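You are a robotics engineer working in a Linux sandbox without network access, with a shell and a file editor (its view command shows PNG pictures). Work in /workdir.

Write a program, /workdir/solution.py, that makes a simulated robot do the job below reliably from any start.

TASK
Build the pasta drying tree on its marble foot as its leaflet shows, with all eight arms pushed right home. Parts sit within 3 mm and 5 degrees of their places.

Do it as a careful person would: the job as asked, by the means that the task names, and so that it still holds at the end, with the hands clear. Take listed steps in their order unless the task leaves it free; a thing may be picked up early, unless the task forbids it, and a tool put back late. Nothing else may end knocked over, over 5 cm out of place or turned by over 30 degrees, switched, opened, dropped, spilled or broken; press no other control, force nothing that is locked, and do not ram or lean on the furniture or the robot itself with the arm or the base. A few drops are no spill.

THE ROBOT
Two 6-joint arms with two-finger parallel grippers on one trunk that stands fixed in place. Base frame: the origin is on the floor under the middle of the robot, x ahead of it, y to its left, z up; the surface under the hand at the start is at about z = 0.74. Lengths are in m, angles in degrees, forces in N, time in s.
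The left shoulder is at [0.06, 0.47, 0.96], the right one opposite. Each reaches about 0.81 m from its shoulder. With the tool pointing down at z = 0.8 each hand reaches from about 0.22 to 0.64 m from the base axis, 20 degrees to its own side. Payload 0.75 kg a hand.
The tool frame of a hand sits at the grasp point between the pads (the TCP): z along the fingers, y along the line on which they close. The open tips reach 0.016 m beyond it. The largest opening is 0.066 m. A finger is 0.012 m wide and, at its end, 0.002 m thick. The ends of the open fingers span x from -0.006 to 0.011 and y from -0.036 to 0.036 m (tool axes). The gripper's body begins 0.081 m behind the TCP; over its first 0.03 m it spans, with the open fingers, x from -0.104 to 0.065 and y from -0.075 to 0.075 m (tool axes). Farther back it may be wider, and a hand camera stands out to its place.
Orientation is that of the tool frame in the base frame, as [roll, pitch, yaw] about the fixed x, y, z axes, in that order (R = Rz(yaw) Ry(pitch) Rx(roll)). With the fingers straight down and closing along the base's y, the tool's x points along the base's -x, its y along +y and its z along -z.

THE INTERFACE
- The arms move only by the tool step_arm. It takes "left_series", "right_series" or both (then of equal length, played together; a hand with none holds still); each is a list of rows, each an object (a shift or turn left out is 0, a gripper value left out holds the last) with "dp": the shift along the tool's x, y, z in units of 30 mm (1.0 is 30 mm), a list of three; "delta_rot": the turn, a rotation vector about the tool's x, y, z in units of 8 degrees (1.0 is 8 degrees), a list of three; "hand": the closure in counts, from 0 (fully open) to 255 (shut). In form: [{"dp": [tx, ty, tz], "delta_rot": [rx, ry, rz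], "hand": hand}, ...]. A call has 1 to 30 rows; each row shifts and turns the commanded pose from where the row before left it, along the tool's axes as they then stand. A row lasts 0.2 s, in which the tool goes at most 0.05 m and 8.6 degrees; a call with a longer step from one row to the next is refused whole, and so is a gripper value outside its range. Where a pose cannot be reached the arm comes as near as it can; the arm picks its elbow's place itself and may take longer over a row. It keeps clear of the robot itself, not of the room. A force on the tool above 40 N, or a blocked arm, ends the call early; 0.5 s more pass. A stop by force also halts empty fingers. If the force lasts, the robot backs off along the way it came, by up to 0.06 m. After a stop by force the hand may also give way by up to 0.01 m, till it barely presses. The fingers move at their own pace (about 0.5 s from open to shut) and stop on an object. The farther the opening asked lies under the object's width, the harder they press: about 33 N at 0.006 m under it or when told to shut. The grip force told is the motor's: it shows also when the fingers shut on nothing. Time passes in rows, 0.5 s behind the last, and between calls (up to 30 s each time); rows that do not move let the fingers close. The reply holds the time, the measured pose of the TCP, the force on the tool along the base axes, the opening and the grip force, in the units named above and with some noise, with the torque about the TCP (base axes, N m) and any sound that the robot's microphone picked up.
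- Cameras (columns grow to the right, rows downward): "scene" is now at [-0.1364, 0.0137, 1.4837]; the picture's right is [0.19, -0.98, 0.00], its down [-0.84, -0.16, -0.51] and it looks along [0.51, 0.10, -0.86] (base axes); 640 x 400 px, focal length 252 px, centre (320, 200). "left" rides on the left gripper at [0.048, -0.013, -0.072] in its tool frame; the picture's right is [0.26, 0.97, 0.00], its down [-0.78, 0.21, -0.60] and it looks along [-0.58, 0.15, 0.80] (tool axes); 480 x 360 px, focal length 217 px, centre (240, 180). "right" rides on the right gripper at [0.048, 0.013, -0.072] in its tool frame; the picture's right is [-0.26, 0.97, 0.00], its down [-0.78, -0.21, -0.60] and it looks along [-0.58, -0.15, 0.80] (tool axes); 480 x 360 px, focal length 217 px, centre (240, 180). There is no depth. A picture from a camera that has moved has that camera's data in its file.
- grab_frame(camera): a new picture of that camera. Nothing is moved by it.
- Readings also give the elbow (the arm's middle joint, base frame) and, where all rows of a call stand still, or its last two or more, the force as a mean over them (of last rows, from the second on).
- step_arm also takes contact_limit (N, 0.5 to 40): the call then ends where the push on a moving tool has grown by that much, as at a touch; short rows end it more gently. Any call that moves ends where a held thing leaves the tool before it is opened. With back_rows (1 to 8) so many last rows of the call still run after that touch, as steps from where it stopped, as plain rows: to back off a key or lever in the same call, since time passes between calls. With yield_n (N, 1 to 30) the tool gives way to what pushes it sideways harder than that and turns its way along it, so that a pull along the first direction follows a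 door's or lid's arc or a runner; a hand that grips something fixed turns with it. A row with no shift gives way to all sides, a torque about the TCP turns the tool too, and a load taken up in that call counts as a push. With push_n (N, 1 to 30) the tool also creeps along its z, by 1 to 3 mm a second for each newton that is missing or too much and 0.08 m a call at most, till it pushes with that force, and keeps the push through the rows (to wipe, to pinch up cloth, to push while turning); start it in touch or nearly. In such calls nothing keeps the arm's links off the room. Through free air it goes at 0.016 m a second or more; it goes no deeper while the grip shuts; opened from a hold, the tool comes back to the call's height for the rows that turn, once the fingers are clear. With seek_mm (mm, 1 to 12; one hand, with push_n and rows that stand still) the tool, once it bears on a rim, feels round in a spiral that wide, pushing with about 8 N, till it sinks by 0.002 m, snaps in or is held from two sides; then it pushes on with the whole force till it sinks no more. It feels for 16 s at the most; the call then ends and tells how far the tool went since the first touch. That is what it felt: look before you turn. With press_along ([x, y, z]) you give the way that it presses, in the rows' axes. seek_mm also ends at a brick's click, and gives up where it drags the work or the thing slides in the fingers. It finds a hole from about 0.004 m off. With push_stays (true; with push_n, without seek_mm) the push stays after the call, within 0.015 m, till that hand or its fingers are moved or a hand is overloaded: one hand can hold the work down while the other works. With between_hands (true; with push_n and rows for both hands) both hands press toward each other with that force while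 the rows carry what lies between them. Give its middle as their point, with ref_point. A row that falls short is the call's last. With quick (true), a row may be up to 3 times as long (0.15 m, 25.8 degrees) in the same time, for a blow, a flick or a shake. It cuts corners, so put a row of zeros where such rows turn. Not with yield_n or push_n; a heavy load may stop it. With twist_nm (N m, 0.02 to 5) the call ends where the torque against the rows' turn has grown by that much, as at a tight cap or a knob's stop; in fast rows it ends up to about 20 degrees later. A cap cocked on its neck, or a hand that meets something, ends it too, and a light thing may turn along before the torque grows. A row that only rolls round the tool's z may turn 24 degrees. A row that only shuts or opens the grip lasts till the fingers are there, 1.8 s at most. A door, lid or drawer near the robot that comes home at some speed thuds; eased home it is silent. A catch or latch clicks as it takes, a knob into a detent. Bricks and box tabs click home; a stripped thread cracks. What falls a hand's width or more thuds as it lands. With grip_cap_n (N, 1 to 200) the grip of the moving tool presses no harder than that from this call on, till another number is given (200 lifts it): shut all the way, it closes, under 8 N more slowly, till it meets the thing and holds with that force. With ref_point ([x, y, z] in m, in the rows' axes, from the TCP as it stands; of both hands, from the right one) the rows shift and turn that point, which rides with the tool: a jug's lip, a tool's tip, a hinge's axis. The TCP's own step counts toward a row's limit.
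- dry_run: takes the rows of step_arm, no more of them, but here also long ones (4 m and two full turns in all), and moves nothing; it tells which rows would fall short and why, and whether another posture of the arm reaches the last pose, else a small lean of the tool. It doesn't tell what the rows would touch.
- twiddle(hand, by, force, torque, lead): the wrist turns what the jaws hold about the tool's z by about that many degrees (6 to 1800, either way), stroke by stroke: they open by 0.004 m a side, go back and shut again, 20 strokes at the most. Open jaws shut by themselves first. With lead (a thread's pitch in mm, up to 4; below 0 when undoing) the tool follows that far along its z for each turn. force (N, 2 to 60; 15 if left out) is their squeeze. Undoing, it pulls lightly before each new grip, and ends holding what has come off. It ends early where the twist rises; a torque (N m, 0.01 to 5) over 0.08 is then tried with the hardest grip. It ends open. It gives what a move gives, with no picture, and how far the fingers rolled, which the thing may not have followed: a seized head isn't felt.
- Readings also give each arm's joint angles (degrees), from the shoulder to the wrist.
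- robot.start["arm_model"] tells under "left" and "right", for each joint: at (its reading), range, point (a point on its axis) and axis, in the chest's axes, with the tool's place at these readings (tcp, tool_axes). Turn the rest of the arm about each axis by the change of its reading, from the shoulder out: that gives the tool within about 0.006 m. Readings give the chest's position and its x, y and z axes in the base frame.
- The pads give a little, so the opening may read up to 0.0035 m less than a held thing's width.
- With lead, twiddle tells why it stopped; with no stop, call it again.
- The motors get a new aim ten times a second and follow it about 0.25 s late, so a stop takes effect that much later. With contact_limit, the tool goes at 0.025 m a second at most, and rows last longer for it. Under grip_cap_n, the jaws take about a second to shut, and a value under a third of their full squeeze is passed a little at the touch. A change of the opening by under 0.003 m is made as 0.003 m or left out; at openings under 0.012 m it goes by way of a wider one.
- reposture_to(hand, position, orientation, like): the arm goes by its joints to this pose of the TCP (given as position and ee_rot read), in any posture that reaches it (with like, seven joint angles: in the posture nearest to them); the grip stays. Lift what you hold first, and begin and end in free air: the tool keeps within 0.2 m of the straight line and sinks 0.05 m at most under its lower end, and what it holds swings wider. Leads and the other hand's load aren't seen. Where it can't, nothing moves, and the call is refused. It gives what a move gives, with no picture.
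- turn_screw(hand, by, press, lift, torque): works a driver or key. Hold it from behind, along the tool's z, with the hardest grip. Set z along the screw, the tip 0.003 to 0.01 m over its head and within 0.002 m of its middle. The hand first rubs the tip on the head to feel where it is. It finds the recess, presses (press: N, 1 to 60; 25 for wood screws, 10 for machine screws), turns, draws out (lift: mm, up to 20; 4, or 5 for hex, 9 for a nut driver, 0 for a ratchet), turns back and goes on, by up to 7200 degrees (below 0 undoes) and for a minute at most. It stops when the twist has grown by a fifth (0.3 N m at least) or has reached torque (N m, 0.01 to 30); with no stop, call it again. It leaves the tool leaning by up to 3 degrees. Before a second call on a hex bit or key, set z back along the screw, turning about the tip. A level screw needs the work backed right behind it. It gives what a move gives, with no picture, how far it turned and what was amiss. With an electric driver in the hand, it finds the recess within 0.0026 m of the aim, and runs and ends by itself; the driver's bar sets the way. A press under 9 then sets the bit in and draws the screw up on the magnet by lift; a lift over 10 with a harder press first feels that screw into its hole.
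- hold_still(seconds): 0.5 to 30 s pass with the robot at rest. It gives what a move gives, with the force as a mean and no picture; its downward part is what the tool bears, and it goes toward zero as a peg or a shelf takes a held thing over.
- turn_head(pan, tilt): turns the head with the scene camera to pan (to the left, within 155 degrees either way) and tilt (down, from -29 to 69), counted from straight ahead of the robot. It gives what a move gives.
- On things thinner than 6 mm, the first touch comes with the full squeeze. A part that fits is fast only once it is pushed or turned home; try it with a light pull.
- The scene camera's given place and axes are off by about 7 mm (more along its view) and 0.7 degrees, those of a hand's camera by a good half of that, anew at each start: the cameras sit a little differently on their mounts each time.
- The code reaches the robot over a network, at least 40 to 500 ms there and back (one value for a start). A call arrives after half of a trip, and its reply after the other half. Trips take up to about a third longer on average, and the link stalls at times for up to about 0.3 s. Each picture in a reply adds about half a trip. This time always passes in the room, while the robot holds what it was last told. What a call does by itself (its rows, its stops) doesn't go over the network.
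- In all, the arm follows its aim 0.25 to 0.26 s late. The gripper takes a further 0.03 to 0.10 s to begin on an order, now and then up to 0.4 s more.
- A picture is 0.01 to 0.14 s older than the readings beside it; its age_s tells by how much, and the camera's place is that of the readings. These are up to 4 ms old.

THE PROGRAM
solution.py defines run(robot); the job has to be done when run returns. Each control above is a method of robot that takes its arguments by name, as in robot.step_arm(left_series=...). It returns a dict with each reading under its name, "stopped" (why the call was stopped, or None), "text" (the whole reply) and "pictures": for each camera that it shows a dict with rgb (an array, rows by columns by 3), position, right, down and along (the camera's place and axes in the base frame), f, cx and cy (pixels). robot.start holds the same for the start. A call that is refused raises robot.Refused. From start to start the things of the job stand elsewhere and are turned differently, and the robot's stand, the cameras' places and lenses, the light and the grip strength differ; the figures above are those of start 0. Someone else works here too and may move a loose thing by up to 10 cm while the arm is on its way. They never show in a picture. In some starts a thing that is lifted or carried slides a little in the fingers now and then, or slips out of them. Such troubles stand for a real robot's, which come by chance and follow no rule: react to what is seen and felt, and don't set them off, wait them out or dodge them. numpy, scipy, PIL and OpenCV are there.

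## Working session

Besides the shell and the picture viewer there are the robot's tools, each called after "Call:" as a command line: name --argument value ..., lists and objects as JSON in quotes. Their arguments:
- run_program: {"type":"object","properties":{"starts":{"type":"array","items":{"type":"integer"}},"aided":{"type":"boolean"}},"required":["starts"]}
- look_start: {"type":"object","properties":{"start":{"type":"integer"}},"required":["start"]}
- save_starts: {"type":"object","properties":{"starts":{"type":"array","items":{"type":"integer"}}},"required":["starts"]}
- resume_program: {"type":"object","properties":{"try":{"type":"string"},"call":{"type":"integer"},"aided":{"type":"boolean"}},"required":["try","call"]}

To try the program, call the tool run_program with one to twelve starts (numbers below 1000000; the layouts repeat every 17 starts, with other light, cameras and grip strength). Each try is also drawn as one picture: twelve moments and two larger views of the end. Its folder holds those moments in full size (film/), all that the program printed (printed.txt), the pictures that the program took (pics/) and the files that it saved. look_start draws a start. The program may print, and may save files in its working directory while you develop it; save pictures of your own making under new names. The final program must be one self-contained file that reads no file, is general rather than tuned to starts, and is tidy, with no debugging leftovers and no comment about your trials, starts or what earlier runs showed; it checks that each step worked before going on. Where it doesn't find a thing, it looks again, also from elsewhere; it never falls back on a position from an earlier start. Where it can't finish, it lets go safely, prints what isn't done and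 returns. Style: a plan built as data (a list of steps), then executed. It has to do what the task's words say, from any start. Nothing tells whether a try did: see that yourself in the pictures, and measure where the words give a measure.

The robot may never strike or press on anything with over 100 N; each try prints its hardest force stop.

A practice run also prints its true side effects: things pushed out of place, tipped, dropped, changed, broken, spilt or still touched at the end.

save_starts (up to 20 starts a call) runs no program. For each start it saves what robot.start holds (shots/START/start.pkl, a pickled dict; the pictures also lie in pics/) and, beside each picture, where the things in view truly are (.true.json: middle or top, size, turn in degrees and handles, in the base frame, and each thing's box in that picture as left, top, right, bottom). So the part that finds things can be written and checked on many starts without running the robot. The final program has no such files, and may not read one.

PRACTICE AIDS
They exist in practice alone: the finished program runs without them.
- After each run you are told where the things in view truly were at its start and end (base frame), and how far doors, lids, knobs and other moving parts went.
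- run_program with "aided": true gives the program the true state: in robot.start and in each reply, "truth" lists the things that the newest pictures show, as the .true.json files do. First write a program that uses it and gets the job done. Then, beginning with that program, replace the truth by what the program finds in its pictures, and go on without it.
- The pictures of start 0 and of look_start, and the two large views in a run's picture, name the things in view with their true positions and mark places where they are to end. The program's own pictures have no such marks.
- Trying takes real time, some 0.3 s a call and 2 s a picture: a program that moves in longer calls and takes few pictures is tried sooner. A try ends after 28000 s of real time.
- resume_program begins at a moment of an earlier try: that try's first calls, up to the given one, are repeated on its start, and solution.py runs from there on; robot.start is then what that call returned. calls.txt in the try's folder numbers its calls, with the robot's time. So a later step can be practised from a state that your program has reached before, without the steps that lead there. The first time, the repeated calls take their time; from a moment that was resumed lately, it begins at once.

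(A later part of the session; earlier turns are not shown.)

```bash
cd /workdir && cat src/40_belief.py src/45_sight.py
```

```text
# ------------------------------------------------------------------ belief

class Belief:
    """A Kalman filter over a tree of frames: the arms' errors, the cameras and the parts."""

    def __init__(self):
        self.nodes, self.P = [], np.zeros((0, 0))

    def add(self, node):
        self.nodes.append(node)
        self.P = np.pad(self.P, (0, 6))
        return slice(len(self.P) - 6, len(self.P))

    def relative(self, node, other):
        """The pose of node in other's frame, and how it varies with the filter's state."""
        T, there = node.world(), other.world()
        axes = spatial(there[:3, :3], T[:3, 3])
        return inverse(there) @ T, np.linalg.solve(axes, node.rates() - other.rates())

    def learn(self, node, other, T, information, pull=np.zeros(6)):
        """Takes in that node was measured at T in other's frame."""
        done = np.zeros(len(self.P))
        for _ in range(3):
            now, G = self.relative(node, other)
            gain = self.P @ G.T @ np.linalg.inv(np.eye(6) + information @ G @ self.P @ G.T)
            change = gain @ (information @ (gap(T, now) + G @ done) + pull)
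            for each in self.nodes:
                each.correct((change - done)[each.states])
            done = change
        self.P -= gain @ information @ G @ self.P
        self.P = (self.P + self.P.T) / 2


class Node:
    """A frame whose pose on its parent is known with some doubt."""

    def __init__(self, belief, parent=None, T=np.eye(4), doubt=spread(0, 0)):
        self.belief, self.states = belief, belief.add(self)
        self.place(parent, T, doubt)

    def place(self, parent, T, doubt):
        self.parent, self.T = parent, T
        P = self.belief.P
        P[self.states], P[:, self.states] = 0, 0
        P[self.states, self.states] = doubt

    def blur(self, doubt):
        self.belief.P[self.states, self.states] += doubt

    def hand_over(self, parent):
        """Hangs the frame on another parent without moving it."""
        self.T, G = self.belief.relative(self, parent)
        F = np.eye(len(self.belief.P))
        F[self.states] = G
        self.parent, self.belief.P = parent, F @ self.belief.P @ F.T

    def correct(self, change):
        self.T = nudge(self.T, change)

    def world(self):
        return self.T if self.parent is None else self.parent.world() @ self.T

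    def own_rates(self):
        return spatial(self.parent.world()[:3, :3], self.world()[:3, 3])

    def rates(self):
        """The frame's twist in the world for a change in each of the filter's states."""
        if self.parent is None:
            return np.zeros((6, len(self.belief.P)))
        rates = self.parent.rates()
        rates[:, self.states] = self.own_rates()
        return rates

    @property
    def at(self):
        return self.world()[:3, 3]


class Camera(Node):
    tints = ()  # the table top's colours as this camera has shown them


class Part(Node):
    """A part: lost (no parent), loose in the room, in a hand, or fitted at a seat of its host."""

    def __init__(self, belief, name, kind):
        super().__init__(belief)
        self.name, self.kind, self.shape = name, KINDS[kind], KINDS[kind].shape
        self.is_arm, self.skin = kind == "arm", skin(self.shape.hulls)
        self.width = self.kind.grip[1] * MM
        self.opening = 0.026 if self.is_arm else min(self.width + 0.032, 0.066)
        self.end = shift(0, 0, -HALF_ARM * self.is_arm)  # the end that goes into the fit
        self.depth = HOLE_DEPTH if self.is_arm else TENON
        self.slack, self.host, self.seat, self.home = spread(0, 0), None, None, False
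        self.origin = None  # the pose from which it was picked up
        self.absences = 0  # how often in a row it was not seen in its place
        self.misses = self.presses = 0  # how often it failed to go in, and was pressed again

    @property
    def tip(self):
        return self.T @ self.end

    def in_pads(self, mm, degrees):
        """The covariance of its pose in the hand, for these deviations about the finger pads."""
        lever = spatial(np.eye(3), PAD[:3, 3] - self.T[:3, 3])
        return lever @ spread(mm, degrees) @ lever.T

    def axial(self, mm, degrees):
        """The covariance of its pose, for these deviations along and about its own axis."""
        axes = np.kron(np.eye(2), self.T[:3, :3])
        return axes @ spread([0, 0, mm], [0, 0, degrees]) @ axes.T

    def put(self, parent, T, doubt, slack):
        """slack is how far it may turn out to have shifted there."""
        self.place(parent, T, doubt)
        self.slack = slack

    def lose(self):
        """Gives up its place; its pose remains as a hint."""
        self.place(None, self.world(), spread(0, 0))
        self.host, self.home, self.absences = None, False, 0

    def in_seat(self, mm, degrees):
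        """The covariance of its pose on its host, for these deviations about its seated end."""
        lever = spatial(self.seat[:3, :3], self.seat[:3, :3] @ (self.end[:3, 3] + UP * self.depth / 2))
        return lever @ spread(mm, degrees) @ lever.T

    def play(self):
        return self.in_seat(0.4, [0.7, 0.7, PLAY])

    def reseat(self):
        pivot = self.end @ shift(UP * self.depth / 2)
        rest = self.seat @ pivot @ frame(about_y(DROOP * self.is_arm)) @ inverse(pivot)
        self.put(self.host, rest, self.play(), self.in_seat([2, 2, 6], 3))

    def rejoin(self):
        """Takes in that it sits on its host, although a hand holds it."""
        self.belief.learn(self, self.host, self.seat, np.linalg.inv(self.play()))

    def offset(self):
        """Its pose as seen from its seat."""
        return inverse(self.host.world() @ self.seat) @ self.world()

    def top_seats(self):
        return [frame(about_z(turn), UP * self.shape.height) for turn in (0, 90, 180, 270)]

    def hole_seats(self):
        along = shift(self.shape.radius - HOLE_DEPTH + HALF_ARM, 0, HOLE_Z)
        return [frame(about_z(self.kind.first_hole + turn)) @ along @ LYING for turn in (0, 90, 180, 270)]

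    def twins(self):
        """Turns that leave a loose arm looking the same, each with the drawback of gripping it after that."""
        if not self.is_arm or self.host:
            return [(0, np.eye(4))]
        axis = self.world()[:3, 2]
        ends = [about_z(heading(way)) @ about_y(np.arccos(way[2]) / DEG) for way in (axis, -axis)]
        return [(abs(roll) / 10, frame(self.world()[:3, :3].T @ R @ about_z(roll)))
                for R in ends for roll in (0, -15, 15, -30, 30)]

    def grasps(self):
        """Tool poses in the part's frame, each with its drawback."""
        if self.is_arm:
            return [(abs(tilt - 35) / 10 + behind / 15 + rise,
                     inverse(LYING) @ pointing([behind * MM, 0, rise * MM], 180, tilt) @ inverse(PAD))
                    for behind, tilt, rise in product((14, 21, 40), (15, 25, 35, 45), (0, 4, 7))]
        sides = range(0, 360, 90 if self.kind.first_hole is None else 45)
        return [(abs(tilt - 33) / 10 + 2 * (side % 90 == self.kind.first_hole),
                 pointing(UP * self.kind.grip[0] * MM, side, tilt) @ inverse(PAD))
                for side, tilt in product(sides, range(-35, 170, 10))]

    def below(self):
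        """The parts that it stands on, from the foot up."""
        return [*self.host.below(), self.host] if self.host else []

    def rides_on(self, node):
        return self.parent is node or isinstance(self.parent, Part) and self.parent.rides_on(node)

    def hulls(self, T):
        return [carry(T @ self.world(), hull) for hull in self.shape.hulls]


class Linkage(Node):
    """An arm's six joints; its states are the errors of their readings."""

    UPPER, FORE, HAND = np.array([0.06, 0, 0.3]), 0.3, 0.2
    LOW, HIGH = np.array([-170, -100, 10, -172, 8, -172]), np.array([170, 66, 170, 172, 122, 172])

    def __init__(self, belief, base):
        super().__init__(belief, base, doubt=np.diag(np.array([1.2, 0.7, 0.7, 3, 2, 3]) * DEG) ** 2)
        self.read, self.errors = np.zeros(6), np.zeros(6)

    @classmethod
    def links(cls, q):
        """Axis and a point on it for each joint, and the tool's pose, from the shoulder."""
        turret = about_z(q[0])
        fore = turret @ about_y(q[1] + q[2])
        elbow = turret @ about_y(q[1]) @ cls.UPPER
        wrist = elbow + fore[:, 2] * cls.FORE
        rolled = fore @ about_z(q[3])
        R = rolled @ about_y(q[4]) @ about_z(q[5])
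        axes = np.array([UP, turret[:, 1], turret[:, 1], fore[:, 2], rolled[:, 1], R[:, 2]])
        points = np.array([0 * UP, 0 * UP, elbow, wrist, wrist, wrist])
        return axes, points, frame(R, wrist + R[:, 2] * cls.HAND)

    @classmethod
    def solve(cls, T):
        """Joint angles for a tool pose from the shoulder; None if it is out of reach."""
        wrist = T[:3, 3] - cls.HAND * T[:3, 2]
        upper, kink = np.linalg.norm(cls.UPPER), np.arctan2(cls.UPPER[0], cls.UPPER[2])
        cosine = (wrist @ wrist - upper ** 2 - cls.FORE ** 2) / (2 * upper * cls.FORE)
        if abs(cosine) > 1:
            return None
        bend = np.arccos(cosine)
        lean = np.arctan2(np.hypot(*wrist[:2]), wrist[2])
        lean -= np.arctan2(cls.FORE * np.sin(bend), upper + cls.FORE * cosine)
        M = (about_z(heading(wrist)) @ about_y((lean + bend) / DEG)).T @ T[:3, :3]
        return np.array([heading(wrist) * DEG, lean - kink, bend + kink, np.arctan2(M[1, 2], M[0, 2]),
                         np.arccos(np.clip(M[2, 2], -1, 1)), np.arctan2(M[2, 1], -M[2, 0])]) / DEG

    def correct(self, change):
        self.errors = self.errors + change / DEG

    def world(self):
        return self.parent.world() @ self.links(self.read + self.errors)[2]

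    def own_rates(self):
        axes, points, _ = self.links(self.read + self.errors)
        base = self.parent.world()
        axes = axes @ base[:3, :3].T
        return np.c_[np.cross(carry(base, points), axes), axes].T


# ------------------------------------------------------------------- sight

ON_TABLE = spread([5, 5, 0.1], [0.05, 0.05, 6])
TUMBLED = spread([5, 5, 6], [5, 5, 6])


class Table:
    """The free strip of table top between its front edge and the two leaflet stands."""

    def __init__(self, view):
        grid = self.grid(0.15, 0.95, -0.7, 0.7, 5 * MM)
        mask = view.on_plane(view.colour("table", self.grid(0.3, 0.6, -0.35, 0.4, 0.01).reshape(-1, 3)), grid) > 0.5
        mask = cv2.morphologyEx(mask.astype(np.uint8), cv2.MORPH_OPEN, np.ones((3, 3)))
        _, labels, sizes, _ = cv2.connectedComponentsWithStats(cv2.dilate(mask, np.ones((5, 45))))
        if len(sizes) < 2 or sizes[1:, 4].max() < 4000:
            raise Trouble("the table top is not to be seen")
        mask = (mask > 0) & (labels == 1 + sizes[1:, 4].argmax())
        used = mask.sum(0) > 4
        x, y = np.where(mask, grid[..., 0], np.nan)[:, used], grid[0, used, 1]
        self.right, self.left, self.middle = y.min(), y.max(), (y.min() + y.max()) / 2
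        self.front = np.percentile(np.nanmin(x, axis=0), 30)
        self.backs = [np.percentile(np.nanmax(x, axis=0)[side], 65) for side in (y > self.middle, y <= self.middle)]
        self.rack = None

    @staticmethod
    def grid(x0, x1, y0, y1, step):
        x, y = np.mgrid[x0:x1:step, y0:y1:step]
        return np.dstack([x, y, np.full_like(x, TABLE)])

    def inset(self, points):
        """How far inside the strip these points lie."""
        x, y = points[..., 0], points[..., 1]
        back = np.where(y > self.middle, *self.backs)
        return np.min([x - self.front, back - x, self.left - y, y - self.right], axis=0)

    def spots(self, step, margin):
        points = self.grid(0.17, 0.95, -0.7, 0.7, step).reshape(-1, 3)
        return points[self.inset(points) > margin]

    def on_rack(self, point):
        return self.rack is None or (abs(carry(inverse(self.rack), point)[:2]) < [0.04, 0.14]).all()

    def clearance(self, points):
        """Distance to the top and the rack, and to the robot's own platform and the stands.

        The left stand leans toward the robot, the right one away from it.
        """
        x, y, z = points.T
        over, below = z - (TABLE + 0.27), [z - TABLE]
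        if self.rack is not None:
            local = carry(inverse(self.rack), points)
            below += [np.maximum(corners[0] - local, local - corners[-1]).max(1) for corners in RACK_BLOCKS]
        beside = [np.maximum(x - 0.175, z - 0.835),
                  np.max([self.backs[0] - x, over, self.middle - 0.02 - y], axis=0),
                  np.maximum((self.backs[1] - x + 0.55 * (z - TABLE)) * 0.87, over)]
        return np.min(below), np.min(beside)


class Sight:
    """Finds parts in pictures and keeps the belief in line with them."""

    def __init__(self):
        self.belief = Belief()
        self.room = Node(self.belief)
        self.parts = {name: Part(self.belief, name, name) for name in KINDS if name != "arm"}
        self.parts.update({f"arm {n}": Part(self.belief, f"arm {n}", "arm") for n in range(1, 9)})
        self.table = None
        self.random = np.random.default_rng(0)

    def known(self, but=()):
        return [part for part in self.parts.values() if part.parent is not None and part not in but]

    def loose(self):
        return [part for part in self.known() if part.parent is self.room]

    def blockers(self, view, part):
        """The other parts that may hide some of this one."""
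        back = inverse(view.camera.world())
        ray = unit(carry(back, part.at)) if part.parent else None
        others = [(other.shape, back @ other.world()) for other in self.known([part])]
        return [(shape, T) for shape, T in others if ray is None or np.linalg.norm(np.cross(ray, T[:3, 3])) < 0.25]

    def expectation(self, view, part):
        """The part's pose in the camera's frame, its doubt, and the map from the axes of the part's parent."""
        T, G = self.belief.relative(part, view.camera)
        axes = (inverse(view.camera.world()) @ part.parent.world())[:3, :3]
        return T, G @ self.belief.P @ G.T + spread(0.3, 0.2), np.kron(np.eye(2), axes)

    def best_fit(self, view, part, expected, doubt, poses=None):
        """The best fit within doubt of the expected pose, or near the given poses."""
        others = self.blockers(view, part)
        span = 3 * view.f * np.sqrt(doubt[0, 0] + doubt[1, 1]) / max(expected[2, 3], 0.05)
        starts = [expected]
        if poses is not None:
            starts += view.search(part.shape, poses, 10, others)[:4]
        elif span > 7:
            draws = self.random.multivariate_normal(np.zeros(6), doubt, 24)
            starts += view.search(part.shape, starts + [nudge(expected, x) for x in draws], min(span, 30), others)[:2]
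        return max((view.fit(part.shape, T, expected, doubt, others) for T in starts),
                   key=lambda fit: fit.merit, default=Fit(expected))

    def absorb(self, view, part, fit):
        """Learns from a fit, allowing for edges that all lie a little off."""
        ray, distance = unit(fit.T[:3, 3]), np.linalg.norm(fit.T[:3, 3])
        floor = spread(0.15 * distance / view.f / MM, 0.2)
        floor[:3, :3] += np.outer(ray, ray) * (0.15 * distance ** 2 / view.f / max(part.shape.radius, 0.015)) ** 2
        damp = np.linalg.inv(np.eye(6) + fit.information @ floor)
        self.belief.learn(part, view.camera, fit.T, damp @ fit.information, damp @ fit.pull)
        if part.parent is self.room:
            part.T = shift(UP * max(0, TABLE - carry(part.T, part.skin)[:, 2].min())) @ part.T

    @staticmethod
    def plausible(T, expected, doubt):
        miss = gap(T, expected)
        return miss @ np.linalg.solve(doubt, miss) < 25

    def track(self, view, part, slack=None, poses=None):
        """Measures a part about where it is believed to be, or within its slack. Returns whether it is there."""
        slack = part.slack if slack is None else slack
        expected, doubt, axes = self.expectation(view, part)
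        fit = self.best_fit(view, part, expected, doubt)
        fits = view.bears_out(fit) and self.plausible(fit.T, expected, doubt)
        if poses or fit.count >= 16 and (not fits or fit.share < 0.8):
            doubt = doubt + axes @ slack @ axes.T
            wider = self.best_fit(view, part, expected, doubt, poses)
            better = wider.share > fit.share and wider.merit > 1.1 * fit.merit + 4
            if ((better if fits else wider.merit > (view.chance - 0.37) * fit.count + 4)
                    and view.bears_out(wider, 0.08) and self.plausible(wider.T, expected, doubt)):
                part.blur(slack)
                fit, fits = wider, True
        if fits:
            self.absorb(view, part, fit)
        return fits

    def shown(self, view, part):
        """The share of the part's edges that the picture should show."""
        T = inverse(view.camera.world()) @ part.world()
        return len(view.edges(part.shape, T, self.blockers(view, part))[0]) / len(part.shape.outline(inverse(T)[:3, 3])[0])

    def in_plain_view(self, view, part, within):
        return np.linalg.norm(part.at - view.camera.at) < within and self.shown(view, part) > 0.7

    def vanished(self, view, part):
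        """Whether a loose part's place is in plain view and shows nothing of its colour."""
        if not self.in_plain_view(view, part, 0.3):
            return False
        body = view.cover(part.hulls(inverse(view.camera.world()))) & view.free
        return view.colour(part.kind.colour, self.table.spots(0.01, 0.01))[body].mean() < 0.1

    def reconsider(self, view, part):
        """Tries the poses in which a loose part looks much the same. Returns by how much it was turned."""
        T, doubt, axes = self.expectation(view, part)
        doubt, others = doubt + axes @ part.axial(1, 3) @ axes.T, self.blockers(view, part)
        starts = [T, *(T @ like for like in part.kind.likenesses)]
        now, *fits = [view.fit(part.shape, start, start, doubt, others, (3, 2, 2)) for start in starts]
        best = max(fits, key=lambda fit: fit.merit, default=now)
        if best.merit <= now.merit + (0.04 if part.is_arm else 0.015) * now.count:
            return 0
        change = inverse(T) @ best.T
        turn = heading(change[:3, 0]) * (not part.is_arm)
        part.T = part.T @ frame(about_z(turn), UP * change[2, 3] * part.is_arm)
        part.blur(part.axial(2 * part.is_arm, 3))
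        self.track(view, part)
        return abs(turn)

    def resting(self, part, tumbled):
        """The poses in which the part can rest on the table at the origin."""
        for tilt in part.kind.rests if tumbled else part.kind.rests[:1]:
            faces = (0, 45) if 0 < tilt < 180 and len(part.shape.hulls[0]) == 16 else (0,)
            yaws = range(0, 180, 3) if part.is_arm else range(0, 360, 10) if 0 < tilt < 180 else (0,)
            for face, yaw in product(faces, yaws):
                R = about_z(yaw) @ about_y(tilt) @ about_z(face)
                height = -(np.vstack(part.shape.hulls) @ R[2]).min()
                yield frame(R, [0, 0, RACK_HEIGHT if part.is_arm and not tumbled else 0 if tilt == 0 else height])

    def candidates(self, view, part, tumbled=False, count=3):
        """The likeliest poses of a part in the room by its colour, away from the other known parts."""
        spots, paint = self.table.spots(4 * MM, part.shape.radius - 0.04), self.paint(view, part)
        if view.camera.parent is not self.room:
            spots = spots[np.linalg.norm(spots - view.camera.at, axis=1) < 0.44]
        inner, shell = part.shape.filling(-3 * MM), part.shape.filling(8 * MM)
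        found = []
        for rest in self.resting(part, tumbled):
            middle = carry(rest, inner.mean(0))
            near = spots[view.on_plane(paint, spots + middle + rest[:3, 2] * 0.008) > 0.3]
            inside, around = (view.on_plane(paint, near[:, None] + carry(rest, p)).mean(1) for p in (inner, shell))
            score = inside - 0.7 * around
            found += [(score[k], shift(near[k]) @ rest) for k in np.argsort(-score)[:200] if score[k] > 0.25]
        chosen = []
        for _, T in sorted(found, key=lambda entry: -entry[0]):
            middle = carry(T, inner.mean(0))
            if all(np.linalg.norm(carry(other, inner) - middle, axis=1).min() > 0.018 for other in chosen):
                chosen.append(T)
                if len(chosen) == count:
                    break
        return chosen

    def convincing(self, view, part, fit):
        """Whether a fit shows the whole part from near, on the table, and standing out by its colour."""
        whole = len(part.shape.outline(inverse(fit.T)[:3, 3])[0])
        if (fit.share < (0.58 if part.is_arm else 0.65) or fit.count < (0.75 if part.kind.colour == "wood" else 0.65) * whole
                or np.linalg.norm(fit.T[:3, 3]) > 0.42 or self.table.inset((view.camera.world() @ fit.T)[:3, 3]) < -0.03):
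            return False
        hulls = [carry(fit.T, hull) for hull in part.shape.hulls]
        paint, body = self.paint(view, part), view.cover(hulls)
        inside = ~(cv2.dilate((~body).astype(np.uint8), np.ones((3, 3))) > 0) & view.free
        around = view.cover(hulls, 5) & ~view.cover(hulls, 2) & view.free
        contrast = paint[inside].mean() - paint[around].mean() if inside.any() and around.any() else 0
        return contrast > (0.7 if part.kind.colour == "wood" else 0.5)

    def paint(self, view, part):
        """How much each pixel has the part's colour, leaving out the other known parts."""
        back = inverse(view.camera.world())
        hulls = [hull for other in self.known([part]) for hull in other.hulls(back)]
        return view.colour(part.kind.colour, self.table.spots(0.01, 0.01)) * ~view.cover(hulls, 1)

    def identify(self, view, part, T, slack):
        """Looks for the part's edges at a candidate pose; if they are there, that is where it now is."""
        before = part.parent, part.T, part.slack, self.belief.P.copy()
        was = self.expectation(view, part)[:2] if part.parent is self.room else None
        part.put(self.room, T, slack + spread([15, 15, 0], [0, 0, 40]), slack)
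        expected, doubt, _ = self.expectation(view, part)
        yaws = range(-45, 45, 6) if abs(T[2, 2]) > 0.99 else (-6, -3, 0, 3, 6)
        back = inverse(view.camera.world())
        fit = self.best_fit(view, part, expected, doubt, [back @ nudge(T, np.r_[0, 0, 0, UP * a * DEG]) for a in yaws])
        seen = self.convincing(view, part, fit) and self.plausible(fit.T, expected, doubt)
        if seen and was and T[2, 2] > 0.99:
            same = [fit.T @ frame(about_z(a)) for a in range(0, 360, 90)]
            same = [T for T in same if self.plausible(T, *was)]
            if same:
                part.parent, part.T, part.slack, self.belief.P = before
                fit = fit._replace(T=same[0])
        if seen:
            self.absorb(view, part, fit)
            self.reconsider(view, part)
        else:
            part.parent, part.T, part.slack, self.belief.P = before
        return seen

    def find(self, view, part, tumbled=False):
        candidates = self.candidates(view, part, tumbled)
        return any(self.identify(view, part, T, slack) for slack in (ON_TABLE, TUMBLED)[:1 + tumbled] for T in candidates)

    def find_arms(self, view):
        """Adds the loose arms that the picture shows, on the rack or off it, to the known ones."""
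        lost = [part for part in self.parts.values() if part.is_arm and part.parent is None]
        for T in self.candidates(view, lost[0], False, len(lost) + 2) if lost else ():
            if lost and self.table.on_rack(T[:3, 3]) and self.identify(view, lost[0], T, ON_TABLE):
                lost.pop(0)
        if lost and self.table.rack is not None:
            self.find(view, lost[0], tumbled=True)
```

```bash
cd /workdir && cat src/50_arm.py src/55_space.py src/60_cell.py
```

```text
# -------------------------------------------------------------------- arms

class Arm:
    """One arm. Poses are true ones: the known errors of its readings and its friction are made up for.

    Where a method takes tip, it is that frame, given in the tool's, which goes to the pose T.
    """

    WOBBLE = spread(0.5, 0.3)

    def __init__(self, cell, side):
        self.cell, self.robot, self.side = cell, cell.robot, side
        self.sign = 1 if side == "left" else -1
        self.shoulder = shift(0.06, 0.47 * self.sign, 0.96)
        self.parked = pointing([0.25, 0.5 * self.sign, 1.1], 0, 0)
        belief = cell.belief
        self.linkage = Linkage(belief, Node(belief, cell.room, self.shoulder, spread(8, 0.15)))
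        self.tool = Node(belief, self.linkage, doubt=self.WOBBLE)
        right, down = [0.256 * self.sign, 0.9667, 0], [-0.7756, 0.2055 * self.sign, -0.5968]
        mount = frame(spin(spin_of(np.c_[right, down, np.cross(right, down)])), [0.048, -0.013 * self.sign, -0.0725])
        self.camera = Camera(belief, self.tool, mount, spread(3.5, 0.3))
        self.aim = self.read = self.angles = self.width = None
        self.load = self.gripped = None  # what it holds, and at which width
        self.way, self.trim = np.zeros(6), np.zeros((2, 6))

    def take(self, reply):
        """Takes in the readings of a reply."""
        roll, pitch, yaw = reply[self.side + "_ee_rot"]
        read = frame(about_z(yaw) @ about_y(pitch) @ about_x(roll), reply[self.side + "_position"])
        if self.read is not None:
            moved = gap(read, self.read)
            keep = np.exp(-np.linalg.norm(moved[:3]) / 0.5 - np.linalg.norm(moved[3:]) / 2)
            P, states = self.cell.belief.P, self.tool.states
            P[states] *= keep
            P[:, states] *= keep
            self.tool.blur(self.WOBBLE * (1 - keep ** 2))
            self.linkage.blur(np.eye(6) * (0.1 * DEG) ** 2 * (1 - keep ** 2))
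            self.tool.T = nudge(np.eye(4), keep * gap(self.tool.T, np.eye(4)))
        self.read, self.width, self.angles = read, reply[self.side + "_grip_width"], reply[self.side + "_joint angles"]
        self.linkage.read = Linkage.solve(inverse(self.shoulder) @ read)

    @property
    def pose(self):
        return self.tool.world()

    def bearing(self, point):
        return heading(point - self.shoulder[:3, 3])

    def distance(self, points):
        return np.linalg.norm((points - self.shoulder[:3, 3])[..., :2], axis=-1)

    def joints_for(self, T):
        """The readings at which the tool truly is at T; None if it can't get there."""
        q = Linkage.solve(inverse(self.linkage.parent.world()) @ T @ inverse(self.tool.T))
        if q is None:
            return None
        q = q - self.linkage.errors
        return q if ((q > Linkage.LOW) & (q < Linkage.HIGH)).all() else None

    def strain(self, T):
        """How awkward a pose is: 0 well inside the joints' ranges, infinite out of reach."""
        q = self.joints_for(T)
        if q is None:
            return np.inf
        beyond = np.array([(65 - q[2]) / 14, (q[2] - 145) / 7, (abs(q[3]) - 90) / 30, (30 - q[4]) / 7,
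                           (q[4] - 105) / 5, (abs(q[5]) - 135) / 12]).clip(0)
        return beyond @ beyond + (abs(q[3]) + abs(q[5])) / 250 if beyond.max() < 2.5 else np.inf

    def lag(self, q, way):
        """How far each joint rests from its command, under gravity, after moving this way."""
        load = np.sin(q[1] * DEG + 0.2) + 0.6 * np.sin((q[1] + q[2]) * DEG)
        lean = Linkage.links(q)[2][:3, 2] @ level(q[0])
        sag = np.array([0, 0.05 + 1.05 * load + 0.2 * lean, 0.45, -0.4 * np.sin(q[3] * DEG), 0.15 * lean, 0])
        friction = np.array([0.11, 0.5 + 0.5 * load, 0.32, 0.15, 0.2, 0.2])
        return sag - way * friction + (self.trim[0] * (1 + way) + self.trim[1] * (1 - way)) / 2

    def command(self, q, way=np.zeros(6)):
        """The pose to command for these readings; with no way given, the joints neither push nor creep."""
        return self.shoulder @ Linkage.links(q - self.lag(q, way))[2]

    def commands(self, path):
        """The commands that lead the joints through a list of readings."""
        aims, last, self.way = [], self.linkage.read, np.zeros(6)
        for q in path:
            moves = abs(q - last) > 0.03
            self.way, last = np.where(moves, np.sign(q - last), self.way), np.where(moves, q, last)
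            aims.append(self.command(q, self.way))
        return aims

    def send(self, aims):
        """Commands these poses, a row each."""
        rows = []
        for aim in aims:
            step = gap(aim, self.aim)
            count = int(max(np.linalg.norm(step[:3]) / 0.045, np.linalg.norm(step[3:]) / (8 * DEG))) + 1
            for _ in range(count):
                axes = self.aim[:3, :3].T
                self.aim = nudge(self.aim, step / count)
                rows.append({"dp": (axes @ step[:3] / count / 0.03).tolist(),
                             "delta_rot": (axes @ step[3:] / count / (8 * DEG)).tolist()})
        for k in range(0, len(rows), 30):
            self.play(rows[k:k + 30])

    def play(self, rows):
        reply = self.cell.take(self.robot.step_arm(**{self.side + "_series": rows}))
        stopped = reply["stopped"] or "commanded pose is now" in reply["text"]
        if stopped:
            self.reset(self.command(self.linkage.read))
        self.cell.feel()
        if stopped:
            raise Trouble(f"the {self.side} arm was stopped")

    def reset(self, T):
        """Commands a pose outright, so that the commanded pose is known again."""
        R = T[:3, :3]
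        angles = [heading([R[2, 2], R[2, 1]]), -np.arcsin(R[2, 0]) / DEG, heading(R[:, 0])]
        try:
            reply = self.robot.reposture_to(hand=self.side, position=T[:3, 3].tolist(), orientation=angles,
                                            like=self.angles)
        except self.robot.Refused:
            self.aim = self.read
        else:
            self.cell.take(reply)
            self.aim = self.read if reply["stopped"] else T

    def line(self, start, T, pace, tip):
        """Joint readings along the straight way from start to T, pace apart."""
        step = gap(T, start)
        count = int(max(np.linalg.norm(step[:3]), np.linalg.norm(step[3:]) * 0.2) / pace) + 1
        path = [self.joints_for(nudge(start, step * (k + 1) / count) @ inverse(tip)) for k in range(count)]
        if any(q is None for q in path):
            raise Trouble(f"the {self.side} arm can't reach a pose")
        return path

    def follow(self, path):
        aims = self.commands(path)
        self.send(aims + [aims[-1]] * 2 + [self.command(path[-1])])

    def glide(self, T, pace=0.012, tip=np.eye(4)):
        self.follow(self.line(self.pose @ tip, T, pace, tip))

    def push(self, poses, tip):
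        """Moves the command on through these poses, wherever the tip is held up, and keeps the force."""
        aims = self.commands([q for a, b in zip(poses, poses[1:]) for q in self.line(a, b, 2.5 * MM, tip)])
        self.send(aims + [aims[-1]])

    def relax(self):
        self.send([self.command(self.linkage.read)])

    def miss(self, T, tip=np.eye(4)):
        step = gap(T, self.pose @ tip)
        return max(np.linalg.norm(step[:3]), np.linalg.norm(step[3:]) * 0.08)

    def settle(self, T, tip=np.eye(4), within=1.2 * MM):
        """Homes in on T through free air, learning the joints' friction on the way."""
        for _ in range(4):
            if self.miss(T, tip) < within:
                return
            path = self.line(self.pose @ tip, T, 0.01, tip)
            self.follow(path)
            off = (self.linkage.read - path[-1]) * abs(self.way)
            self.trim[(self.way < 0).astype(int), np.arange(6)] += np.clip(0.35 * off, -0.2, 0.2)

    def grip(self, width):
        if abs(width - self.width) > 3 * MM:
            self.play([{"hand": int(np.clip(255 * (1 - width / 0.066), 0, 255))}, {}])


# -------------------------------------------------------------- free space

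class Space:
    """The room that an arm has between the other things.

    With width given, it is judged for the hand alone at that opening; else as it is, with its load, which may
    have slid down by sag.
    """

    def __init__(self, cell, arm, width=None, without=(), extra=(), sag=0.0):
        self.arm, self.table = arm, cell.table
        load = [part for part in cell.known() if part.rides_on(arm.tool)]
        hulls = hand_hulls(width or arm.width)
        hulls += [np.vstack([hull, hull - sag * arm.pose[2, :3]])
                  for part in load for hull in part.hulls(inverse(arm.pose)) if width is None]
        self.planes, self.skin = [ConvexHull(hull).equations for hull in hulls], skin(hulls, 0.01)
        self.skin = np.vstack([self.skin, *hulls[:2]])
        other = cell.other(arm)
        forearm = np.linspace(*self.forearm(other, other.linkage.read)[:2], 10)
        self.points = np.vstack([carry(other.pose, skin(hand_hulls(other.width), 0.02)), *extra,
                                 *(forearm + corner for corner in cuboid(*[(-25, 25)] * 3)),
                                 *(carry(part.world(), part.skin) for part in cell.known([*load, *without]))])

    @staticmethod
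    def forearm(arm, q):
        """The elbow, the wrist and the tool's pose at these readings."""
        _, points, T = Linkage.links(q + arm.linkage.errors)
        base = arm.linkage.parent.world()
        return *carry(base, points[2:4]), base @ T @ arm.tool.T

    def room(self, q):
        """The least distance to anything. That to the table top and the rack counts threefold: it is known best."""
        if q is None:
            return -np.inf
        elbow, wrist, T = self.forearm(self.arm, q)
        below, beside = self.table.clearance(carry(T, self.skin))
        forearm = min(from_segment(self.points, elbow, wrist).min(), *self.table.clearance(np.linspace(elbow, wrist, 6)))
        local = carry(inverse(T), self.points)
        local = local[((local > self.skin.min(0) - 0.04) & (local < self.skin.max(0) + 0.04)).all(1)]
        near = [(local @ planes[:, :3].T + planes[:, 3]).max(1).min(initial=0.04) for planes in self.planes]
        return min(3 * below, beside, forearm - 0.045, *near)

    def access(self, T):
        """The least room on the hand's straight way in to T, and above it."""
        poses = [shift(UP * LIFT) @ T, *(T @ shift(0, 0, -back) for back in (0, 0.025, 0.05, APPROACH))]
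        return min(self.room(self.arm.joints_for(pose)) for pose in poses)

    def passage(self, a, b):
        """Readings on the way from a to b, the joints moving evenly."""
        distance = np.linalg.norm(self.forearm(self.arm, a)[2][:3, 3] - self.forearm(self.arm, b)[2][:3, 3])
        return np.linspace(a, b, int(max(abs(b - a).max() / 5, distance / 0.03)) + 2)[1:]

    def route(self, T, margin):
        """Readings that lead to T with room to spare, by way of other poses where need be; None if none do."""
        arm = self.arm
        poses = [T, arm.parked]
        for end in (arm.pose, T):
            axes = about_z(arm.bearing(end[:3, 3]))
            poses += [end @ shift(0, 0, -out) for out in (0.05, 0.12)]
            poses += [shift(axes @ way) @ end for way in
                      ((0, 0, 0.04), (0, 0, 0.1), (0, 0, 0.2), (-0.1, 0, 0.02), (-0.08, 0, 0.15), (-0.15, 0, 0.28),
                       (-0.04, 0.08, 0.03), (-0.04, -0.08, 0.03), (-0.18, 0, 0.05), (-0.2, 0, 0.2))]
        nodes = [arm.linkage.read, *map(arm.joints_for, poses)]
        if nodes[1] is None:
            return None
        ends = [(arm.pose[:3, 3], self.room(nodes[0])), (T[:3, 3], self.room(nodes[1]))]

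        def clear(q):
            at = self.forearm(arm, q)[2][:3, 3]
            wanted = (min(room - 3 * MM, room / 2) + 10 * margin * np.linalg.norm(at - end) for end, room in ends)
            return self.room(q) > min(margin, *wanted)

        nodes = np.array(nodes[:2] + [q for q in nodes[2:] if q is not None and clear(q)])
        lengths = np.linalg.norm((nodes[:, None] - nodes) * [1, 1, 1, 0.4, 0.5, 0.3], axis=2) + 5
        checked = set()
        while True:
            cost, before = dijkstra(lengths, indices=1, return_predecessors=True)
            if np.isinf(cost[0]):
                return None
            legs = [(0, before[0])]
            while legs[-1][1] != 1:
                legs.append((legs[-1][1], before[legs[-1][1]]))
            for a, b in legs:
                if (a, b) not in checked and not all(map(clear, self.passage(nodes[a], nodes[b]))):
                    lengths[a, b] = lengths[b, a] = np.inf
                    break
                checked.add((a, b))
            else:
                return [q for a, b in legs for q in (*self.passage(nodes[a], nodes[b]), nodes[b])]


# --------------------------------------------------------------- work cell

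MISSES = 4  # after so many tries at its fit, a part is put down and gripped anew


class Cell(Sight):
    """Moves the hands through free air, and looks with them and the head."""

    def __init__(self, robot):
        super().__init__()
        self.robot, self.foot = robot, self.parts["foot"]
        self.left, self.right = self.arms = Arm(self, "left"), Arm(self, "right")
        self.head = Camera(self.belief)
        self.take(robot.start)

    def other(self, arm):
        return self.right if arm is self.left else self.left

    def take(self, reply):
        for arm in self.arms:
            arm.take(reply)
        return reply

    def feel(self):
        """Checks that the hands still have what they gripped. A part that slips may be caught by its tenon."""
        for arm in self.arms:
            part = arm.load
            if part is None or abs(arm.width - arm.gripped) < 4 * MM:
                continue
            if part.host is None and 0.012 < arm.width < 0.02 < arm.gripped:
                part.T = part.T @ shift(0, 0, part.kind.grip[0] * MM - part.shape.height - TENON)
                part.misses, arm.gripped = MISSES, arm.width
            else:
                arm.load = None
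                (part.reseat if part.host else part.lose)()
                arm.grip(part.opening)
            raise Trouble(f"the {part.name} slipped in the {arm.side} hand")

    def travel(self, arm, T):
        if arm.miss(T) < 0.01:
            return
        for sag, margin in ((0.025, 0.02), (0, 0.02), (0, 0.006))[arm.load is None:]:
            path = Space(self, arm, sag=sag).route(T, margin)
            if path:
                return arm.follow(path)
        raise Trouble(f"the {arm.side} arm finds no clear way")

    def park(self, arm):
        if not (arm.load and arm.load.host):
            self.travel(arm, arm.parked)

    def picture(self, arm):
        """A picture from this hand, with both hands' fingers masked."""
        view = View(self.robot.grab_frame(camera=arm.side)["pictures"][arm.side], arm.camera)
        for each in self.arms:
            T = inverse(arm.camera.world()) @ each.pose
            view.free &= ~view.cover([carry(T, side) for hull in FINGER_HULLS
                                      for side in both_fingers(hull, each.width)], 2)
        return view

    def overview(self):
        """A picture from the head, with the arms out of its way."""
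        if self.head.parent is None:
            self.robot.turn_head(pan=0, tilt=50)
        for arm in self.arms if self.table else ():
            self.park(arm)
        picture = self.robot.grab_frame(camera="scene")["pictures"]["scene"]
        if self.head.parent is None:
            axes = spin(spin_of(np.c_[picture["right"], picture["down"], picture["along"]]))
            self.head.place(self.room, frame(axes, picture["position"]), spread(10, 0.8))
        return View(picture, self.head)

    def calibrate(self, arm):
        """Finds how the hand's camera sits, from the open fingers in its picture."""
        view = self.picture(arm)
        view.free[:] = True
        T, G = self.belief.relative(arm.tool, arm.camera)
        points, _, normals = view.edges(finger_shape(arm.width, FINGER_EDGES[:3]), T)
        dark = cv2.GaussianBlur((view.rgb.max(2) < 90).astype(np.float32), (0, 0), 1.5)
        shifts = np.mgrid[-12:13, -12:13, -12:13].reshape(3, -1).T * MM
        pixels = view.pixels(points[::2] + shifts[:, None])
        contrast = abs(view.sample(dark, pixels + 2.5 * normals[::2]) - view.sample(dark, pixels - 2.5 * normals[::2]))
        start = shift(shifts[contrast.mean(1).argmax()]) @ T
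        fit = view.fit(finger_shape(arm.width), start, T, G @ self.belief.P @ G.T + spread(0.1, 0.01))
        if fit.share > 0.7:
            self.belief.learn(arm.tool, arm.camera, fit.T, fit.information, fit.pull)
        return fit.share > 0.7

    def peer(self, arm, point, side=0, height=0.19):
        """A picture of a point from the hand, at this height over it and turned to this side where it can be."""
        options = []
        for rise, turn, tilt in product((0, 0.1, 0.2), (0, -30, 30, -60, 60), (0, 15, -15, 30, 45)):
            T = pointing([0, 0, 0], arm.bearing(point) + side + turn, tilt)
            eye, ray = carry(T, arm.camera.T[:3, 3]), T[:3, :3] @ about_y(-20)[:, 2]
            distance = (height + rise + eye[2]) / -ray[2]
            T[:3, 3] = point - distance * ray - eye
            options.append((arm.strain(T) + 25 * distance + abs(turn) / 20, T))
        space = Space(self, arm)
        for cost, T in sorted(options, key=lambda option: option[0]):
            if cost < np.inf and space.room(arm.joints_for(T)) > 0.025:
                self.travel(arm, T)
                return self.picture(arm)
        return None

    def scan(self, view, wanted=None):
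        """Brings the loose parts in a picture up to date, and looks for the lost ones."""
        for part in self.loose():
            if self.shown(view, part) > 0.5:
                part.absences = 0 if self.track(view, part) else part.absences + self.in_plain_view(view, part, 0.42)
                if part.absences > 1 or part.absences and self.vanished(view, part):
                    self.mislay(part)
        for part in self.parts.values():
            if part.parent is None and not part.is_arm and not self.find(view, part) and part is wanted:
                self.find(view, part, tumbled=True)
        self.find_arms(view)

    def whereabouts(self, part, overview):
        """Where to look for a lost part: where it last was, where the head sees its colour, and then everywhere."""
        if part.at[2] > 0:
            yield np.r_[part.at[:2], TABLE]
        for T in self.candidates(overview or self.overview(), part, part.at[2] > 0):
            yield T[:3, 3]
        for y in np.linspace(self.table.left - 0.12, self.table.right + 0.12, 5):
            for x in (self.table.front + 0.07, min(self.table.backs) - 0.1):
                yield np.array([x, y, TABLE])

    def seek(self, part, overview=None):
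        """Looks round the table until a lost part is found; of the arms, any one will do."""
        lost = len(self.known())
        for k, point in enumerate(self.whereabouts(part, overview)):
            arm = min(self.arms, key=lambda each: each.distance(point) + (each.load is not None))
            self.park(self.other(arm))
            view = self.peer(arm, point, (0, 25, -25)[k % 3])
            if view:
                self.scan(view, part)
            if part.parent is not None or part.is_arm and len(self.known()) > lost:
                return
        raise Trouble(f"the {part.name} is not to be found")

    def mislay(self, part):
        """Gives up the place of a part and of what is on it; the loose arms go together."""
        for each in self.known():
            if part in (each, *each.below()) or part.is_arm and each.is_arm and each.parent is part.parent is self.room:
                if each is not part:
                    each.lose()
        part.lose()
        for arm in self.arms:
            if arm.load and arm.load.parent is None:
                arm.load = None

    def confirm(self, arm, part, view=None):
        """Measures a part from where the hand is, and raises if it or its neighbours aren't as they were taken to be."""
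        view = view or self.picture(arm)
        if not self.track(view, part):
            self.doubt(arm, part, view)
        if part.host:
            self.track(view, part.host)
        elif self.reconsider(view, part) > 15:
            raise Trouble(f"the {part.name} is turned another way")
        for other in self.loose():
            if other is not part and not other.is_arm and self.vanished(view, other):
                self.mislay(other)
                self.scan(view, other)
                raise Trouble(f"the {other.name} is no longer where it was")

    def doubt(self, arm, part, view):
        """Deals with a part that was not seen in its place: a loose one is looked for, a fitted one looked at again."""
        for side in (35, -35) if part.host else ():
            view = self.peer(arm, part.at, side, 0.1) or view
            if self.track(view, part):
                break
        else:
            self.mislay(part)
            self.scan(view, part)
        raise Trouble(f"the {part.name} was not seen where it should be")
```

```bash
cd /workdir && cat src/70_hands.py src/80_plan.py
```

```text
# ---------------------------------------------------------------- handling

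Choice = namedtuple("Choice", "cost twin grasp destination")


class Handler(Cell):
    """Picks parts up, puts them down and fits them."""

    def choose(self, arm, part, destinations, extra=()):
        """The best grasp that has room both where the part is and at one of the destinations; None if none has."""
        space = Space(self, arm, part.opening, [part], extra)
        best, starts = Choice(np.inf, None, None, None), []
        for (roll, twin), (drawback, grasp) in product(part.twins(), part.grasps()):
            T, rear = part.world() @ twin @ grasp, carry(inverse(grasp @ arm.camera.T), UP * HALF_ARM)
            blind = 4 * ramp(abs(rear[1] / rear[2]), 0.65, 0.85) * part.is_arm  # its rear end tells how far it slides
            starts.append(Choice(roll + drawback + blind + arm.strain(T), twin, grasp, T))
        for cost, twin, grasp, T in sorted(starts, key=lambda choice: choice.cost):
            if cost >= best.cost:
                break
            cost += self.squeeze(space, T)
            ends = [(cost + arm.strain(there @ grasp), there) for there in destinations if cost < best.cost]
            for total, there in sorted(ends, key=lambda end: end[0])[:6]:
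                if total < best.cost:
                    total += self.squeeze(space, there @ grasp)
                    best = min(best, Choice(total, twin, grasp, there), key=lambda choice: choice.cost)
        return best if best.cost < np.inf else None

    @staticmethod
    def squeeze(space, T):
        """The drawback of how little room the hand has at T."""
        room = space.access(T)
        return 5 * ramp(room, 0.014, 0) if room > 2 * MM else np.inf

    def grasp(self, arm, part, grasp, looks=(APPROACH, 0.04)):
        """Shuts the fingers on a part, looking at it from these distances on the way in."""
        def goal(back):
            return part.world() @ grasp @ shift(0, 0, -back)

        self.park(self.other(arm))
        arm.grip(part.opening)
        self.travel(arm, goal(looks[0]))
        for back in (*looks[1:], 0.027):
            self.confirm(arm, part)
            arm.settle(goal(back), within=1.2 * MM if back < 0.03 else 4 * MM)
        arm.glide(goal(0), 0.007)
        arm.grip(0)
        if not -5 * MM < arm.width - part.width < 3.5 * MM:
            arm.grip(part.opening)
            arm.glide(arm.pose @ shift(0, 0, -APPROACH))
            raise Trouble(f"the {arm.side} hand missed the {part.name}")
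        part.hand_over(arm.tool)
        part.blur(part.in_pads([1, 2, 1], [3, 1.5, 3]))
        between_pads = np.diag(np.array([0, 2.5 / MM, 0, 1 / DEG, 0, 1 / DEG]) ** 2)
        self.belief.learn(part, arm.tool, inverse(grasp), between_pads)
        arm.load, arm.gripped, part.slack = part, arm.width, spread(0, 0)

    def pick(self, arm, part, choice):
        part.T = part.T @ choice.twin
        self.grasp(arm, part, choice.grasp)
        part.origin = part.world()
        arm.glide(shift(UP * LIFT) @ arm.pose, 0.007)

    def check_load(self, arm, view):
        """Measures how the held part now lies in the fingers, in which it may have slid and swung."""
        part = arm.load
        if not part.is_arm:
            part.blur(part.in_pads([0.3, 0.1, 0.3], [0.1, 0.4, 0.1]))
        for sinking in ((0,), (-8, 8, 16)):
            poses = [inverse(arm.camera.T) @ PAD @ frame(about_y(swing), (0, 0, sunk * MM)) @ inverse(PAD) @ part.T
                     @ shift(0, 0, slide * MM)
                     for sunk, swing, slide in product(sinking, range(-25, 26, 5), range(-44, 21, 4))]
            if self.track(view, part, part.in_pads([12, 0.5, 12], [1, 10, 1]), poses):
                return True
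        return False

    def let_go(self, arm):
        """Opens the fingers, leaving the part where it is, and draws the hand back."""
        part = arm.load
        arm.relax()
        arm.load, clear = None, arm.pose @ shift(0, 0, -0.055)
        if part.host:
            clear = shift(part.world()[:3, 2] * 0.035 * part.is_arm) @ clear
            part.reseat()
        else:
            part.hand_over(self.room)
            T = part.T
            if slope_of(T) < 12:
                part.T, part.slack = frame(about_z(heading(T[:3, 0])), [*T[:2, 3], TABLE]), ON_TABLE
                part.blur(ON_TABLE / 9)
            else:
                part.slack = TUMBLED
                part.blur(TUMBLED / 4)
        arm.grip(part.opening)
        arm.glide(clear, 0.01)

    def set_down(self, arm, T):
        """Puts the held part on the table at T."""
        part = arm.load
        self.travel(arm, shift(UP * 0.035) @ T @ inverse(part.T))
        self.check_load(arm, self.picture(arm))
        arm.settle(shift(UP * 0.008) @ T, part.T, 2 * MM)
        arm.push([part.world(), shift(UP * -3 * MM) @ T], part.T)
        self.let_go(arm)
        self.confirm(arm, part)

    def take_aim(self, arm, host):
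        """Measures the held part and the tree in one picture."""
        view = self.picture(arm)
        if not self.check_load(arm, view):
            arm.load.misses += 1
            raise Trouble(f"the {arm.load.name} is not to be seen in the {arm.side} hand")
        for part in host.below():
            self.track(view, part, None if part is self.foot else spread(0, 0))
        if not self.track(view, host) and host is not self.other(arm).load:
            self.doubt(arm, host, view)

    def show_tip(self, arm, hub, goal):
        """Holds the tip of an arm over the hub, where the other hand's camera can measure it.

        Level with the hole, the fingers hide most of it from both cameras.
        """
        part, holder = arm.load, self.other(arm)
        backdrop = self.picture(holder)
        self.check_load(holder, backdrop)
        hub.rejoin()
        self.take_aim(arm, hub)
        part.blur(part.in_pads([0.7, 0.1, 0.7], [0.1, 0.7, 0.1]))
        for out in (-6 * MM, -24 * MM):
            arm.settle(goal(out, 0.034), part.tip, 3 * MM)
            T = inverse(holder.camera.world()) @ part.world()
            poses = [T @ shift(0, 0, slide * MM) for slide in range(-15, 36, 5)]
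            if self.track(self.picture(holder).against(backdrop), part, part.axial(12, 0), poses):
                break
        arm.glide(goal(0.012, 0.025), tip=part.tip)

    def enter(self, arm, host, seat):
        """Lines the held part up with a seat of host, by sight, and brings it home there."""
        part = arm.load

        def goal(out, above=0.0):
            return shift(UP * above) @ host.world() @ seat @ shift(0, 0, part.depth + out) @ part.end

        self.travel(arm, goal(0.03, 0.075 * part.is_arm) @ inverse(part.tip))
        if part.is_arm:
            self.show_tip(arm, host, goal)
        else:
            self.take_aim(arm, host)
        for _ in range(3):
            arm.settle(goal(8 * MM), part.tip, 2 * MM)
            self.take_aim(arm, host)
            if arm.miss(goal(8 * MM), part.tip) < 3.5 * MM:
                break
        aside = shift(level(137 * part.misses) * min(part.misses, 3) * 0.8 * MM)
        arm.settle(goal(3.5 * MM) @ aside, part.tip, MM)
        part.host, part.seat = host, seat
        self.press(arm, aside)

    def drive(self, arm, aside, lead):
        """Pushes the held part along its fit in stages, stirring it where it sticks, until it is felt to stop.

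        The arm is soft, so it presses the harder the greater the lead of its command.
        """
        part = arm.load
        seat, goal = part.host.world() @ part.seat, part.world() @ part.end

        def out():
            return part.offset()[2, 3]

        for aim in (part.depth - 6 * MM, part.depth - 12 * MM, -4 * MM, -8 * MM, -12 * MM):
            if aim < out() - 2 * MM:
                start, goal = goal, seat @ shift(0, 0, aim) @ part.end @ aside
                arm.push([start, goal], part.tip)
                if out() > aim + 3 * MM and abs(out()) > 1.5 * MM:
                    yielded = (inverse(goal) @ part.world() @ part.end)[:2, 3].clip(-1.5 * MM, 1.5 * MM)
                    middle = goal @ shift(*-yielded, MM)
                    arm.push([goal, *(middle @ shift(level(45 * k) * (1 + k / 8) * MM) for k in range(17)), goal], part.tip)
                if out() > aim + lead:
                    return

    def press(self, arm, aside=np.eye(4)):
        """Brings the held part home by feel and sees that it is there; else draws it out again."""
        part = arm.load
        for lead, within in ((3 * MM, 2.5 * MM), (8 * MM, 5 * MM)):
            self.drive(arm, aside, lead)
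            part.blur(part.axial(1, 0) + part.in_pads([0.3, 0.1, 0.3], [0.1, 0.4, 0.1]))
            if part.offset()[2, 3] > part.depth - 2.5 * MM:
                break
            view = self.picture(arm)
            self.check_load(arm, view)
            self.track(view, part.host)
            T = part.offset()
            if slope_of(T) > 7 or np.linalg.norm((T @ part.end)[:2, 3]) > (8 if part.is_arm else 5) * MM:
                break
            if -5 * MM < T[2, 3] < within:
                return
        back = part.depth + 8 * MM - part.offset()[2, 3]
        part.host, part.misses = None, part.misses + 1
        arm.relax()
        arm.glide(part.world() @ shift(0, 0, back), 0.004, part.T)
        raise Trouble(f"the {part.name} does not go into its fit")

    def proud(self, arm, part):
        """How far a fitted part is seen to stand out of its seat."""
        part.blur(part.in_seat([0.2, 0.2, 3], 0.3))
        view = self.picture(arm)
        self.track(view, part.host)
        if not self.track(view, part):
            self.doubt(arm, part, view)
        return part.offset()[2, 3]


# -------------------------------------------------------------------- plan

Step = namedtuple("Step", "words action arguments")


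def tier(hub):
    return [*(Step(f"push arm {n} of 4 home in the {hub}", Builder.fit_arm, (hub, n)) for n in range(1, 5)),
            Step(f"square up the tree under the {hub}", Builder.square_up, (hub,))]


PLAN = [
    Step("find the parts", Builder.survey, ()),
    Step("make room for the tree", Builder.make_room, ()),
    Step("bring the foot within reach", Builder.bring_foot, ()),
    Step("put the column on the foot", Builder.stack, ("column", "foot")),
    Step("put the dark hub on the column", Builder.stack, ("dark hub", "column")),
    *tier("dark hub"),
    Step("put the spacer on the dark hub", Builder.stack, ("spacer", "dark hub")),
    Step("put the teal hub on the spacer", Builder.stack, ("teal hub", "spacer")),
    *tier("teal hub"),
    Step("put the finial on the teal hub", Builder.stack, ("finial", "teal hub")),
]
TRIES = 10


def holds(builder, step):
    """Whether what a finished step achieved is still so."""
    if step.action is Builder.bring_foot:
        in_place = np.linalg.norm(builder.foot.at - builder.workplace) < 0.04
        return builder.foot.parent is not None and (in_place or builder.parts["column"].home)
    if step.action is Builder.stack:
        return builder.parts[step.arguments[0]].home
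    if step.action is Builder.fit_arm:
        return sum(part.home for part in builder.fitted_arms(builder.parts[step.arguments[0]])) >= step.arguments[1]
    return True


def run(robot):
    builder, finished, failures = Builder(robot), set(), Counter()
    while True:
        open_steps = [step for step in PLAN if step not in finished or not holds(builder, step)]
        if not open_steps or failures[open_steps[0]] >= TRIES:
            break
        step = open_steps[0]
        try:
            step.action(builder, *step.arguments)
            finished.add(step)
            print("done:", step.words)
        except Trouble as trouble:
            failures[step] += 1
            print(f"trouble ({step.words}): {trouble}")
    builder.withdraw()
    for step in open_steps:
        print("not done:", step.words)
```

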